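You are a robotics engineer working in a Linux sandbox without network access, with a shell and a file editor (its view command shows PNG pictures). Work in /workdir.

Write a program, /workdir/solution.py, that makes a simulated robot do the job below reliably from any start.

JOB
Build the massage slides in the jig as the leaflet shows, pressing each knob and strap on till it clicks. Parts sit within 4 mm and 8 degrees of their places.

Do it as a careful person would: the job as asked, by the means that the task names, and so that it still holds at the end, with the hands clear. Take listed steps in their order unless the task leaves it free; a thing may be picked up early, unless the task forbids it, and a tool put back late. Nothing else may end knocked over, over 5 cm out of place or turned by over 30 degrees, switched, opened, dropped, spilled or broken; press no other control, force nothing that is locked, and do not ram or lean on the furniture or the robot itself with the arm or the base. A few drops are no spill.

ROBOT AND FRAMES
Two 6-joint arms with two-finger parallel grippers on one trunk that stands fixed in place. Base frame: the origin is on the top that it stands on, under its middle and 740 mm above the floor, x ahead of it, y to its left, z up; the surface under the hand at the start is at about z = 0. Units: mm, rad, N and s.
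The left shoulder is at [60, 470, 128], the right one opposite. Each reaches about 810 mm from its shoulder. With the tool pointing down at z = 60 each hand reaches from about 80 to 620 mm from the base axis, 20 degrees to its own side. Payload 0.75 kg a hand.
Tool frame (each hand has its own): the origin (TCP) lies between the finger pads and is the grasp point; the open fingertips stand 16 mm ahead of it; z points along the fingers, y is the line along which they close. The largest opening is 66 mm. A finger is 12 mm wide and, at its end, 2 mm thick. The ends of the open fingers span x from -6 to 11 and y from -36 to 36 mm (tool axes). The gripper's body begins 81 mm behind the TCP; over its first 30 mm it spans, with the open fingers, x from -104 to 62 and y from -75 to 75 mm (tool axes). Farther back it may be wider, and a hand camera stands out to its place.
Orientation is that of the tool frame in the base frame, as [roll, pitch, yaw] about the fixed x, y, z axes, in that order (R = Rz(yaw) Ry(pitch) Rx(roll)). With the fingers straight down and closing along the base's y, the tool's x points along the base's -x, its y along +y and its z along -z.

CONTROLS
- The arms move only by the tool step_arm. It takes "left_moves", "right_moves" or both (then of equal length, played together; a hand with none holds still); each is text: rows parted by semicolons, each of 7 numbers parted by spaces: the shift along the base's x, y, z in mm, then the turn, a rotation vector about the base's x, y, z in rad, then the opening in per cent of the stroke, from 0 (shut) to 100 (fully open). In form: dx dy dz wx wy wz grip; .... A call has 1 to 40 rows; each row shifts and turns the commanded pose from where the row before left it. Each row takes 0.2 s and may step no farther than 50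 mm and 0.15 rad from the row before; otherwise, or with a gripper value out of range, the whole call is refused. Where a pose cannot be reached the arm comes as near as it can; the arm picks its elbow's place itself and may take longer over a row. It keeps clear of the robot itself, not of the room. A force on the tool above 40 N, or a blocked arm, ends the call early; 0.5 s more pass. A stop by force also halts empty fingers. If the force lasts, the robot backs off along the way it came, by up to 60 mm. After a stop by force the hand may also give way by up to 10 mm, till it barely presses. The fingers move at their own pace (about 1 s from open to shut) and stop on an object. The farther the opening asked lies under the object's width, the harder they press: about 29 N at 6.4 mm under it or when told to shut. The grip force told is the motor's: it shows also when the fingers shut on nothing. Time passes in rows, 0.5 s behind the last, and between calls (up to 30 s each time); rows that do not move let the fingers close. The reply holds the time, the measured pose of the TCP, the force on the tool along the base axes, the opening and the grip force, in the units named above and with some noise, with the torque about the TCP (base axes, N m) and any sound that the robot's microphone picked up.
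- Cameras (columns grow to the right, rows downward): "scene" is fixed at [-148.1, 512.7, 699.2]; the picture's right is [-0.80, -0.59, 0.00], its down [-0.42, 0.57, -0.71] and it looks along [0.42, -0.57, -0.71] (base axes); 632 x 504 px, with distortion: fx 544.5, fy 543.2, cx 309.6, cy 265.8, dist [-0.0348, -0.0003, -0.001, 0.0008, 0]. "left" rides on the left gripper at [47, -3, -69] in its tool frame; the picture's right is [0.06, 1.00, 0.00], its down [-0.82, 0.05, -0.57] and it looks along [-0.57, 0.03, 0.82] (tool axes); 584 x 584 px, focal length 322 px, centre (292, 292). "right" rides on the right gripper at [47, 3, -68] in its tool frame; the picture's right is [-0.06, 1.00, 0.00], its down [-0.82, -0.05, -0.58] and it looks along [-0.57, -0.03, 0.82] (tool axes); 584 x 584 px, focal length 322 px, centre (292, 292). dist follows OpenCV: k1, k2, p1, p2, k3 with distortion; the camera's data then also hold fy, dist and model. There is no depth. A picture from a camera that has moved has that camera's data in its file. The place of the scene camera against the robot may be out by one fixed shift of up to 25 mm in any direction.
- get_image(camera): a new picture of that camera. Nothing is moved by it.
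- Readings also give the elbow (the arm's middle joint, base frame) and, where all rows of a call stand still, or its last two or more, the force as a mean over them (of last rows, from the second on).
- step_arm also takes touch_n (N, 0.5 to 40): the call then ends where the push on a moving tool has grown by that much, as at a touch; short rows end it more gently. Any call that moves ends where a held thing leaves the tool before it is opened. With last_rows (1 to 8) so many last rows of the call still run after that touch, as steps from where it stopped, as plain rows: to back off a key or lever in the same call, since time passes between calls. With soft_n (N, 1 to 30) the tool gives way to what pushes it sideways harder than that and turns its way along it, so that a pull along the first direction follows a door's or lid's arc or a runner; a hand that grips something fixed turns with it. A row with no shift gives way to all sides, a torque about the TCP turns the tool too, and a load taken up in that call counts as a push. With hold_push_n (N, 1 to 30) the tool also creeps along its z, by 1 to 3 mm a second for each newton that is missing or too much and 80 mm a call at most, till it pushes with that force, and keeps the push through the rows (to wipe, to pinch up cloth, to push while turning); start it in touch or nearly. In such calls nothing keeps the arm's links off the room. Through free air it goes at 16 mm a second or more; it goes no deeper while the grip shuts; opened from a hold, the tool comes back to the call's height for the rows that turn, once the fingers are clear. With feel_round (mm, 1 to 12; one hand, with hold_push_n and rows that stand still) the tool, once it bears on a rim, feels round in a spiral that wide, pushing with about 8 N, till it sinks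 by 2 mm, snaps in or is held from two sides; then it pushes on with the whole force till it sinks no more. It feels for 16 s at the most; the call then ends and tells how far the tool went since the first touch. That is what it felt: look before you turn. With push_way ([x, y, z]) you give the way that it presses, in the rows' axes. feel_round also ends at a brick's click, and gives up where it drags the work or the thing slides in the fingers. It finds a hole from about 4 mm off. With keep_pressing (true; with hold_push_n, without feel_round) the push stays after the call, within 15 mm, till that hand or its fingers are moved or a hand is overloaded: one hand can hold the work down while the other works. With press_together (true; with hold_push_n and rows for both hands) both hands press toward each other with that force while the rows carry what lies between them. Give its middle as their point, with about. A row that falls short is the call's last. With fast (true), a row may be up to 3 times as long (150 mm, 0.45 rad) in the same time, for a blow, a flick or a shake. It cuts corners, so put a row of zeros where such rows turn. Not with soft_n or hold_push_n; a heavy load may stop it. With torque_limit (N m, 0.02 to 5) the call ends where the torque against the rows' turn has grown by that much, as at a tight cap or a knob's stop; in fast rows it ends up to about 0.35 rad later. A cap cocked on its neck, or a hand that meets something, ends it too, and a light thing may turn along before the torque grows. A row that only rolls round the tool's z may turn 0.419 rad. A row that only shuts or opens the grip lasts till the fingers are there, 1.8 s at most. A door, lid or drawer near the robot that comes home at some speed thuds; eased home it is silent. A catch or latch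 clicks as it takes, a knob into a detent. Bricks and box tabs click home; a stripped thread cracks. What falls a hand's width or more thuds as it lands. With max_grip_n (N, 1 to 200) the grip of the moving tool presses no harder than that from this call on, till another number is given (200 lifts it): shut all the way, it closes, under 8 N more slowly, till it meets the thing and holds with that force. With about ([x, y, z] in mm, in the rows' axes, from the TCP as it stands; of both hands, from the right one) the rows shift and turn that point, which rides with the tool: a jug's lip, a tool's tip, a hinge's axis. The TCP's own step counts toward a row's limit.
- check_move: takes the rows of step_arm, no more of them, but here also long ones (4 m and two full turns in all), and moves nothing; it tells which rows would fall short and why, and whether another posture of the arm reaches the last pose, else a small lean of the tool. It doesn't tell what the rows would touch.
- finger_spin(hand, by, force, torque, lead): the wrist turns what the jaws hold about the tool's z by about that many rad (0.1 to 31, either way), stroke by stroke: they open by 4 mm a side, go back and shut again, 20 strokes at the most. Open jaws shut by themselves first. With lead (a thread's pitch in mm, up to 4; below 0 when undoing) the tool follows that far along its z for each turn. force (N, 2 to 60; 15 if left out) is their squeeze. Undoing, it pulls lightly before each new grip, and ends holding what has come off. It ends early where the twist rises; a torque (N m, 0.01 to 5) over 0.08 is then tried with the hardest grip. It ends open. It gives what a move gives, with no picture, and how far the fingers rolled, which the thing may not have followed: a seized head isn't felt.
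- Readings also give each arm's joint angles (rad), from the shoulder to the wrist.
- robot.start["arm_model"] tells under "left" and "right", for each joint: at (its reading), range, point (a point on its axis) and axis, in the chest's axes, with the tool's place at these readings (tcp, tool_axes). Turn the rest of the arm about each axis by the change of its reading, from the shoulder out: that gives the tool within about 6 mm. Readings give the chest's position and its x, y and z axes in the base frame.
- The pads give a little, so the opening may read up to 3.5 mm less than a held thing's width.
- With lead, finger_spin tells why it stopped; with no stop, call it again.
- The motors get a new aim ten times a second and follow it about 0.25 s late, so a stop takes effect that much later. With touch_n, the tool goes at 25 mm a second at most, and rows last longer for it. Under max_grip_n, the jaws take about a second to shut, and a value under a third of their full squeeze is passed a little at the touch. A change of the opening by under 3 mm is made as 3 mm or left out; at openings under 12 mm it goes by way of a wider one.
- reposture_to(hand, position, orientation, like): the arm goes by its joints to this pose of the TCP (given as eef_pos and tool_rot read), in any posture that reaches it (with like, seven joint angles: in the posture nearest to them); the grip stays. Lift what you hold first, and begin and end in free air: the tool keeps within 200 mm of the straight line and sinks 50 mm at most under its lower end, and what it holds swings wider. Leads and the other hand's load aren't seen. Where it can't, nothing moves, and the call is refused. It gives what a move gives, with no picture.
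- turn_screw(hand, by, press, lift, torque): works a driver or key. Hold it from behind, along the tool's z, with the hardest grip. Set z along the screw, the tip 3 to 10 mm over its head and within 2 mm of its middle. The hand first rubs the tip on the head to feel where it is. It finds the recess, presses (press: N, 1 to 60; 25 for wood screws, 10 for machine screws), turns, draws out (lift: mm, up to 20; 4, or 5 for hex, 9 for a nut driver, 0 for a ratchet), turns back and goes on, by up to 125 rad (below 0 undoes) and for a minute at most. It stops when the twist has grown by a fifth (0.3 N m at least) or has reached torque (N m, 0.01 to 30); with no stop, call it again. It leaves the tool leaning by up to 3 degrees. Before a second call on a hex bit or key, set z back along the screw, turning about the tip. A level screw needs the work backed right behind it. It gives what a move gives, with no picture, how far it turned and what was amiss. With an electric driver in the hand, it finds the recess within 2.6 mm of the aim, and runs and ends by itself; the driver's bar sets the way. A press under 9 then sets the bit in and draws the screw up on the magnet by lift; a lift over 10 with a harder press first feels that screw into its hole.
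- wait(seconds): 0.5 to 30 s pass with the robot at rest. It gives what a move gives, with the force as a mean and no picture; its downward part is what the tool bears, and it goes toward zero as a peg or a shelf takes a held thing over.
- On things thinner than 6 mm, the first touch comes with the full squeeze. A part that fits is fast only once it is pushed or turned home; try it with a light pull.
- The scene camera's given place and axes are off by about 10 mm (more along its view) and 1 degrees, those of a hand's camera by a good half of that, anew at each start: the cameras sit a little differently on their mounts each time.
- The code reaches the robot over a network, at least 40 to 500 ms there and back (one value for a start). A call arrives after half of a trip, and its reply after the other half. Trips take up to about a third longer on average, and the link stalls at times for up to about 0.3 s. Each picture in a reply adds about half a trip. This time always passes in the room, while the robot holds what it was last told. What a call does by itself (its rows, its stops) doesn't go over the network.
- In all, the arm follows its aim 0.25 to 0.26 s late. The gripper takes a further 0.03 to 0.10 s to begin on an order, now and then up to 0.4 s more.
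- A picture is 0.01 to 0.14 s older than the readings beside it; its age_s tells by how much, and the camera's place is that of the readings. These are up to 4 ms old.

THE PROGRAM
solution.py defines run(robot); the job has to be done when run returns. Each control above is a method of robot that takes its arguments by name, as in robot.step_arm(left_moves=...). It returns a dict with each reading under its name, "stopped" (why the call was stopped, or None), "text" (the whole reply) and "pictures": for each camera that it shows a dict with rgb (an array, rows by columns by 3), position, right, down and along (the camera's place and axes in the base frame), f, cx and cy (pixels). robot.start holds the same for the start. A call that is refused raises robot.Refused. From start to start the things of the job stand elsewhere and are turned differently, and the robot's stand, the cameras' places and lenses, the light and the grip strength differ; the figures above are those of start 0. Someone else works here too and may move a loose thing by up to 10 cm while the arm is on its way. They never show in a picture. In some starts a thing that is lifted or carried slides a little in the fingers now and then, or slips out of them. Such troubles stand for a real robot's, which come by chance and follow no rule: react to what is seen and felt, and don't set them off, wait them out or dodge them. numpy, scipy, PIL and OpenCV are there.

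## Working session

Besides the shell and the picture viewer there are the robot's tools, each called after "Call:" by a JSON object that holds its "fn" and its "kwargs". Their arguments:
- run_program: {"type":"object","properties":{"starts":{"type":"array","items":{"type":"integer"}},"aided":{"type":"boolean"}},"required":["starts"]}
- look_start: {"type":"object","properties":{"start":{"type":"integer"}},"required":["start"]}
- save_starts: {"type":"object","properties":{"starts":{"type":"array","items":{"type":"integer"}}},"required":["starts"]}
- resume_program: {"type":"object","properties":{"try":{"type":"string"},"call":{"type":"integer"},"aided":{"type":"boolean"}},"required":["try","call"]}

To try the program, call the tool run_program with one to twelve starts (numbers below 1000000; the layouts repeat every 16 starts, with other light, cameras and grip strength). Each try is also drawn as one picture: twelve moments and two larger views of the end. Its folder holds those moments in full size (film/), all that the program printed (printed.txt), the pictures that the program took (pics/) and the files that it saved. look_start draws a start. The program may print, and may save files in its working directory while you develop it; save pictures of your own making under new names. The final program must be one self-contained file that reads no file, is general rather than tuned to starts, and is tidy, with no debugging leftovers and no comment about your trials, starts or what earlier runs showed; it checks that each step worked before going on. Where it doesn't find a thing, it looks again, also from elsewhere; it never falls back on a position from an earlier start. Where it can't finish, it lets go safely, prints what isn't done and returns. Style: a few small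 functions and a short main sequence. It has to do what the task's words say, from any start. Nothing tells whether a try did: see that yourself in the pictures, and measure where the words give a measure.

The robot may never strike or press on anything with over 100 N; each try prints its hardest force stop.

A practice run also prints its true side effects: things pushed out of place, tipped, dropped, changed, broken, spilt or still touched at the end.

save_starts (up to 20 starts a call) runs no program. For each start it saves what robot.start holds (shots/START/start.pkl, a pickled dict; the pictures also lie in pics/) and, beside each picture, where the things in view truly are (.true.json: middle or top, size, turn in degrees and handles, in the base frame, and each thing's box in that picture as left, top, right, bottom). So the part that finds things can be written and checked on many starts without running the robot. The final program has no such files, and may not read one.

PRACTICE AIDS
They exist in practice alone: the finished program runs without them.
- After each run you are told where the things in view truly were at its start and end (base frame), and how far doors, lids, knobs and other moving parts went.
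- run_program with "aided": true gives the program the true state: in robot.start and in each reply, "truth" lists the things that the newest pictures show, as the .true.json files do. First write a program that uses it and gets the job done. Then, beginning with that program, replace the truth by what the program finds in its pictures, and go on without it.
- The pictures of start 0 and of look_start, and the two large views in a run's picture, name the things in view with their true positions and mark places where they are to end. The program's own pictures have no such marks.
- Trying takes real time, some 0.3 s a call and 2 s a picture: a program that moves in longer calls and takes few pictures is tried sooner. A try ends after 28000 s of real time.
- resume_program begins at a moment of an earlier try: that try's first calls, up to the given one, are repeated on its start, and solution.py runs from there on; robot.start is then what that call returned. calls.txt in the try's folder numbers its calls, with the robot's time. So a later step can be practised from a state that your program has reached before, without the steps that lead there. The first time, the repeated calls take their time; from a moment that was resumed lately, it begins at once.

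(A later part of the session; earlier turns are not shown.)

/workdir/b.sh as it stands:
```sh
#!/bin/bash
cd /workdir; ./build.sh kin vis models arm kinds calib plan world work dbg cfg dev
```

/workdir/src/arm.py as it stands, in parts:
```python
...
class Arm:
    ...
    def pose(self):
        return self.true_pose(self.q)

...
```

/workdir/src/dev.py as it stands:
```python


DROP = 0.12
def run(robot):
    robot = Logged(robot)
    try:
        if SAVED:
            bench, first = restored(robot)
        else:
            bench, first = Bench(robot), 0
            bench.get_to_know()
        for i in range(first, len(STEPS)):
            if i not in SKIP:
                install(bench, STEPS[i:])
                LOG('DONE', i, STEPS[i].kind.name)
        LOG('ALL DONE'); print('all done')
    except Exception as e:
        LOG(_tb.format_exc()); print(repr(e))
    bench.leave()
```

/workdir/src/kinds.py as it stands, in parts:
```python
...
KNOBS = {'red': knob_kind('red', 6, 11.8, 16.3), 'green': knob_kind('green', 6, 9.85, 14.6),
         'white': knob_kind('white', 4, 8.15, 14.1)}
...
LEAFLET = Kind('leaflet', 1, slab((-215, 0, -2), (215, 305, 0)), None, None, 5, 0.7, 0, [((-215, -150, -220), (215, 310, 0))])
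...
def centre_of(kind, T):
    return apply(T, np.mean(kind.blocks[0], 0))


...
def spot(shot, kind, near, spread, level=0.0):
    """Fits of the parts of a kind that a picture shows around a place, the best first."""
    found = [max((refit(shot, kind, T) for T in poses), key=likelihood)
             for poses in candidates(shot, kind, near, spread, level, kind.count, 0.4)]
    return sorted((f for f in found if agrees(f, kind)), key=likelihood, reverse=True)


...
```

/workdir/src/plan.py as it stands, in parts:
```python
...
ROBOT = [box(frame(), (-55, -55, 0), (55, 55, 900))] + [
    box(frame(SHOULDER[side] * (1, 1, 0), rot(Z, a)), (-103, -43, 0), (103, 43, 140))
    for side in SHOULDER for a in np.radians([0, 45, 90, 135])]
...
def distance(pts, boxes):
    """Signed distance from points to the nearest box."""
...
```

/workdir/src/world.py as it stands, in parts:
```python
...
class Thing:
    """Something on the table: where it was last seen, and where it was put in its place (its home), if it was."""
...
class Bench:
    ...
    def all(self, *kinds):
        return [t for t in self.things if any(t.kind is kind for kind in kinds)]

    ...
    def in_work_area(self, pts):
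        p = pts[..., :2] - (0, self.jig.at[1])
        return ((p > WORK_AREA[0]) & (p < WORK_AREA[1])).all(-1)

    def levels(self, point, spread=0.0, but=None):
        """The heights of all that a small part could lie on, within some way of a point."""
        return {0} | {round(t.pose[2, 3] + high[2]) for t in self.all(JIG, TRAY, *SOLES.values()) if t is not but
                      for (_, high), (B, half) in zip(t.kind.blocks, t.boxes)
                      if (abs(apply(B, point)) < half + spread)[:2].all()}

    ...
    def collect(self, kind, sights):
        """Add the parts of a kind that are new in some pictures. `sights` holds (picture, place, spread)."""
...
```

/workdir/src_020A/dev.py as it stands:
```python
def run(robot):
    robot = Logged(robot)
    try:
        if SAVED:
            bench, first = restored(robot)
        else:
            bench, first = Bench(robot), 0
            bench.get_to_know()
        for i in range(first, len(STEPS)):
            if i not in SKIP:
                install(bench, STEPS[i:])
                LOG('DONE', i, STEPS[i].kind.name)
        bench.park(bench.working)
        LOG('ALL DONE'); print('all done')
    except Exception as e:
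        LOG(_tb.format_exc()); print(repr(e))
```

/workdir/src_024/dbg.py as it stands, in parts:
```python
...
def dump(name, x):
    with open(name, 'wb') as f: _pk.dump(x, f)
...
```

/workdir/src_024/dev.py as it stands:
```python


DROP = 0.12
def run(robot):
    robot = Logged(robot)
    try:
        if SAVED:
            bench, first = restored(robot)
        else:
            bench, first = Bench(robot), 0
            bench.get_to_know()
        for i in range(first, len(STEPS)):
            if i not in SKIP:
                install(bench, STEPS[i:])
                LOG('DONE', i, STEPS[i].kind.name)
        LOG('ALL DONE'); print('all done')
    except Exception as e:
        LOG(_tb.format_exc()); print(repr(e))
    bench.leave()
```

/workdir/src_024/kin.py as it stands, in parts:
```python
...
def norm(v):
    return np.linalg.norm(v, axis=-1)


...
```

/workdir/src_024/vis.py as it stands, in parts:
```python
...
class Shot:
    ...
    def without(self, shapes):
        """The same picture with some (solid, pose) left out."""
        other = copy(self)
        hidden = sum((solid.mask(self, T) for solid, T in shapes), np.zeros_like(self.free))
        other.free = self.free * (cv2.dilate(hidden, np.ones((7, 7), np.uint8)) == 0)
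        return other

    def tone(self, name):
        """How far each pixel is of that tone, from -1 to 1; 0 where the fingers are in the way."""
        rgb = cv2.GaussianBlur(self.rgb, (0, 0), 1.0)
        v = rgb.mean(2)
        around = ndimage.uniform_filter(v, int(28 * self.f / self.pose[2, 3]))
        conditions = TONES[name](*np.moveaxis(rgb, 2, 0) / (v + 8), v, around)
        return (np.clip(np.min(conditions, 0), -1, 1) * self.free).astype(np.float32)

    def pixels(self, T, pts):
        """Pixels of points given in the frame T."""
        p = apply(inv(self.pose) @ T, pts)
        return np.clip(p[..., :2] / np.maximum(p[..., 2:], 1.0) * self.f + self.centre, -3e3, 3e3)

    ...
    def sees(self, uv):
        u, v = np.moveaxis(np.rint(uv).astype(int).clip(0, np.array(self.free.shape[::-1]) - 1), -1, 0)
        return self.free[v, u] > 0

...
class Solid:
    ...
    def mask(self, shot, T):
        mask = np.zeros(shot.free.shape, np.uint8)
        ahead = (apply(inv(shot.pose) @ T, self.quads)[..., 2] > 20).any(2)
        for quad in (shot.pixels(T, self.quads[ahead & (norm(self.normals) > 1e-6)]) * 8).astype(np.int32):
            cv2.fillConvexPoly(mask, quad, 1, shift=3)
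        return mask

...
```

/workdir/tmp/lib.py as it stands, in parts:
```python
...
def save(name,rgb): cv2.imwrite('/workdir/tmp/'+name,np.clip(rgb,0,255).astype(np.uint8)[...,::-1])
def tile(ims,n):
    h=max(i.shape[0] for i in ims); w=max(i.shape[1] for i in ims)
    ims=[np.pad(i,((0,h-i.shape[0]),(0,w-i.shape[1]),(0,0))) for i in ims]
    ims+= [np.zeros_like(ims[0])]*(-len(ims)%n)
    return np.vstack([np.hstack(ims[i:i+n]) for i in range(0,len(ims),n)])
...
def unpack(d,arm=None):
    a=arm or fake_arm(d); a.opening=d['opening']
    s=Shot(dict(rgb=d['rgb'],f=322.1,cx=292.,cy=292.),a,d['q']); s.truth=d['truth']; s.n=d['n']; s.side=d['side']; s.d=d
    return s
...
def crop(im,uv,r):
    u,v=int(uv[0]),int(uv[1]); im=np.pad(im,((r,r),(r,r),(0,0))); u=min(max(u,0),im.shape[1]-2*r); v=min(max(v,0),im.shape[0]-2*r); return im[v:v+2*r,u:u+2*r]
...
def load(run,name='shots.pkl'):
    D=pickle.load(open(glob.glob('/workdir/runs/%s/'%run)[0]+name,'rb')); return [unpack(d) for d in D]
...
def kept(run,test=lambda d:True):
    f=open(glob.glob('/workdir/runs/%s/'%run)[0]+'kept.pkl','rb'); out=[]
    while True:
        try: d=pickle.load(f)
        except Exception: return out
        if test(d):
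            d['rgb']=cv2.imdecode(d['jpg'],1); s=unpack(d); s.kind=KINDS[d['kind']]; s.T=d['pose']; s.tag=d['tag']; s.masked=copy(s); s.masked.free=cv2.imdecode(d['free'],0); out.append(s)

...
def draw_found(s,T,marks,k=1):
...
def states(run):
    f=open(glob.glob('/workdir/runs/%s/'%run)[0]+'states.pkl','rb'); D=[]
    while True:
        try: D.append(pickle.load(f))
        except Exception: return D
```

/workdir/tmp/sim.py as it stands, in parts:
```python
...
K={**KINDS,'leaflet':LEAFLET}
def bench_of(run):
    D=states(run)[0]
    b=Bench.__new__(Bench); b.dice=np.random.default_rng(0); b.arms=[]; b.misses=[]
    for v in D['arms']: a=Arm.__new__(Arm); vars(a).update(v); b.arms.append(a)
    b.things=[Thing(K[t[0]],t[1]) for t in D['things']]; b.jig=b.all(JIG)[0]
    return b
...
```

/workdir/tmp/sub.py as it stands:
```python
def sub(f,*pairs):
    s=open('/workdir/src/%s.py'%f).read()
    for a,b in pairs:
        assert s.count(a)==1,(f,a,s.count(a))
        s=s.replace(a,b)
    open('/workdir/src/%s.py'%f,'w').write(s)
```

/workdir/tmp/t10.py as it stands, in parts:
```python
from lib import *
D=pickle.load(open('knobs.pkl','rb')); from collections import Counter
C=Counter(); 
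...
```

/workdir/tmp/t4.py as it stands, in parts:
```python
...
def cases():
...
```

View /workdir/tmp/m.png

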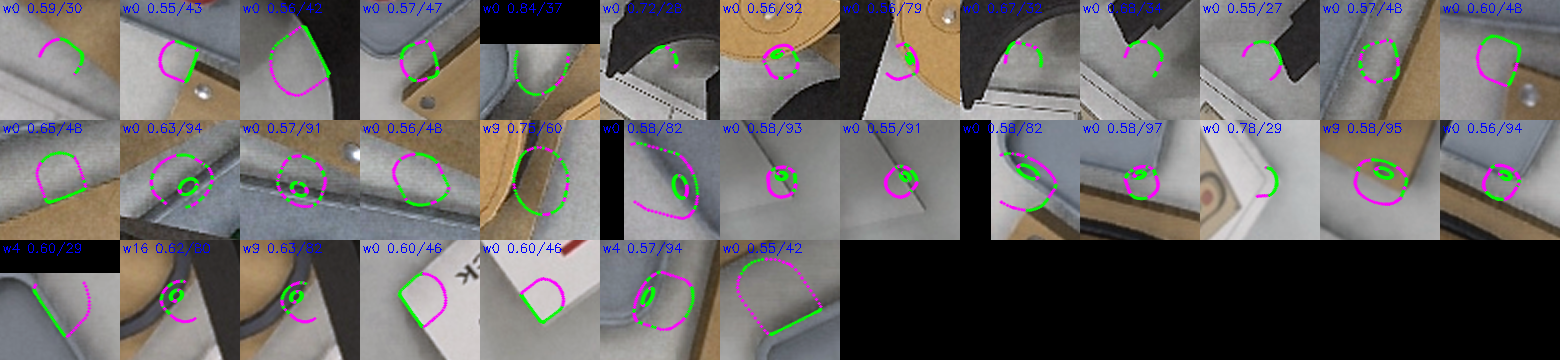

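```bash
cd /workdir/tmp; cat > t12.py <<'EOF'
from sim import *
kind=KNOBS['white']; out=[]
D=pickle.load(open('knobs.pkl','rb'))
for d in D:
    if 'white' not in d['kind']: continue
    d['rgb']=cv2.imdecode(d['jpg'],1); s=unpack(d); at=d['at']; z=d['t']['centre'][2]
    level=0 if z<10.2 else 4 if z<14 else None
    if level is None or not s.sees(s.pixels(np.eye(4),at[None]))[0]: continue
    for f in spot(s,kind,at,15,level)[:1]: out.append((1,level,d['t']['tilt'],f,s))
def small(s,f):
    m=kind.solid.mask(s,f.pose)*s.free>0
    s.masked=s
    return dict(rgb=s.rgb,m=m,free=s.free,tone=s.tone('white'),im=crop(draw_found(s,f.pose,lambda *a:[],k=2),s.pixels(f.pose,(0,0,5))*2,50),uv=s.pixels(f.pose,(0,0,5)),share=f.share,count=f.count,up=f.pose[2,2],dist=norm(s.pose[:3,3]-f.pose[:3,3]))
def cut(d):
    for k in ('rgb','m','free','tone'):
        a=d[k] if d[k].ndim==3 else d[k][...,None]; d[k]=crop(a,d['uv'],50).squeeze().copy()
    return d
R=[dict(cut(small(s,f)),real=r,level=l,tilt=t) for r,l,t,f,s in out]; del out
for run in '024_start48 024_start53 024_start57 024_start61 024_start49 024_start54 024_start60 024_start50'.split():
    b=bench_of(run); S=kept(run,lambda d:d['tag']=='hunt'); ST=states(run)
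    for s in S[:30:2]:
        st=min(ST,key=lambda d:abs(d['n']-s.n)); b.things=[Thing(K[t[0]],t[1]) for t in st['things']]
        view=s.without([t.shape for t in b.all(kind,LEAFLET)]); near=s.T[:3,3]
        for level in b.levels(near,170):
            for f in spot(view,kind,near,170,level):
                at=centre_of(kind,f.pose)
                if max(b.levels(at))==level and b.in_work_area(at) and distance(at,ROBOT+[x for t in b.all(kind) for x in t.boxes])>5:
                    real=any(kind.name.split()[0] in t['name'] and norm(t['centre']-at)<15 for t in s.truth)
                    R.append(dict(cut(small(view,f)),real=int(real),level=level,tilt=-1))
pickle.dump(R,open('white.pkl','wb'))
EOF
python3 t12.py; cat > t13.py <<'EOF'
from lib import *
R=pickle.load(open('white.pkl','rb')); ims=[]
for d in sorted(R,key=lambda d:(d['real'],d['level'])):
    v=d['rgb'].mean(2); m=d['m']; ring=(cv2.dilate(m.astype(np.uint8),np.ones((15,15),np.uint8))>0)&~(cv2.dilate(m.astype(np.uint8),np.ones((5,5),np.uint8))>0)&(d['free']>0)
    d['f']=(d['share'],d['count'],np.median(v[m]),np.percentile(v[m],80),np.percentile(v[m],80)/np.percentile(v[ring],85),(d['tone'][m]>0).mean(),np.median((d['rgb'][...,0]-d['rgb'][...,2])[m]))
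    if d['level']==0 and d['real']:
        im=d['im'].copy(); cv2.putText(im,'%.2f/%d t%d'%(d['share'],d['count'],d['tilt']),(2,12),0,0.4,(0,0,255),1); ims.append(im)
for real,lv in ((0,None),(1,0),(1,4)):
    F=np.array([d['f'] for d in R if d['real']==real and lv in (None,d['level'])]); print(real,lv,len(F)); print(np.percentile(F,[0,5,25,50,75,95,100],axis=0))
save('m.png',tile(ims,15))
EOF
python3 t13.py
```

```text
0 None 33
[[  0.55  27.    99.45 129.43   0.78   0.19  -6.09]
 [  0.55  28.6  122.02 134.07   0.94   0.39  -3.63]
 [  0.56  42.   128.12 143.55   0.97   0.51   0.64]
 [  0.58  48.   136.24 152.01   0.99   0.58   3.16]
 [  0.63  91.   154.37 164.95   1.04   0.83   5.35]
 [  0.76  94.4  193.72 201.9    1.31   0.98  13.73]
 [  0.84  97.   204.78 206.5    1.37   0.98  28.4 ]]
1 0 56
[[  0.58  42.   104.56 140.53   0.76   0.23  -6.01]
 [  0.73  54.   119.32 155.25   0.97   0.34  -2.91]
 [  0.86  67.75 172.15 190.36   1.16   0.64   2.36]
 [  0.91  72.5  182.91 199.12   1.21   0.68   4.2 ]
 [  1.    80.   189.73 209.18   1.28   0.74   5.94]
 [  1.   137.25 213.72 242.59   1.36   0.8    7.86]
 [  1.   148.   235.19 264.58   1.45   0.82   9.41]]
1 4 50
[[  0.67  38.   107.39 128.31   0.9    0.19  -5.02]
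 [  0.82  64.45 125.31 170.9    1.11   0.39  -2.18]
 [  0.94  76.   178.45 196.09   1.62   0.71   0.2 ]
 [  1.    80.   187.31 205.2    1.7    0.79   1.94]
 [  1.    80.   194.55 215.25   1.78   0.83   3.46]
 [  1.   134.2  208.34 229.16   1.89   0.86   6.97]
 [  1.   143.   225.79 245.06   2.04   0.92   7.76]]
```

View /workdir/tmp/m.png

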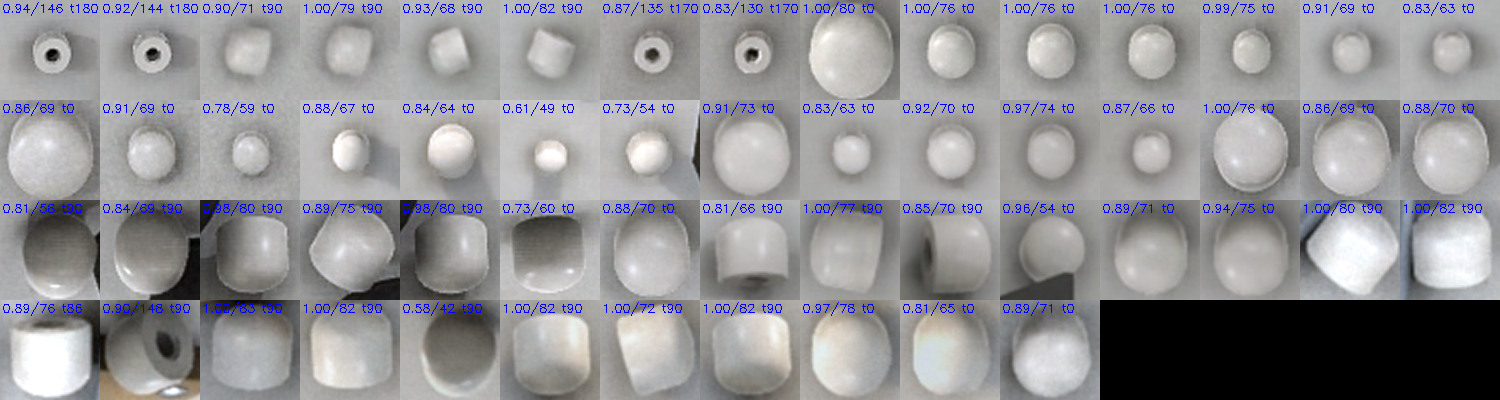

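```bash
cd /workdir/tmp; python3 - <<'EOF'
from sub import sub
sub('kinds',("[rest], 2, 0.55, 1e-4,","[rest], 2, 0.7 if colour == 'white' else 0.55, 1e-4,"))
sub('dbg',("if len(rows) < 7 or float","if len(rows) < 2 or float"),("if self.dice.random() > DROP: return None","if self.dice.random() > DROP / (1 if len(rows) >= 7 else 12): return None"))
EOF
cat > t14.py <<'EOF'
from t4 import *
for n,b,kind,tr,S in cases():
    o=[]; t0=time.time()
    for s in S[:6:2]:
        keep=list(b.things); b.collect(kind,[(s,s.T[:3,3],170)])
        o.append([(t.at-tr).round() for t in b.things if t not in keep]); b.things=keep
    print(n,kind.name,o,'%ds'%(time.time()-t0))
EOF
python3 t14.py; cd ..; sed -i 's/DROP = .*/DROP = 0.1/' src/dev.py; ./b.sh
```

```text
48 left sole [[array([-1., -5., -6.])], [], []] 4s
49 left sole [[], [], []] 9s
60 left sole [[array([ 1., -0., -4.])], [array([ 0., -0., -4.])], [array([-0., -2., -3.])]] 7s
61 right sole [[array([ 5.,  3., -4.])], [], []] 5s
53 strap [[], []] 7s
54 strap [[array([ 8., -1., -1.])], [array([ 8., -2., -2.])], [array([ 5., -0., -2.])]] 11s
```

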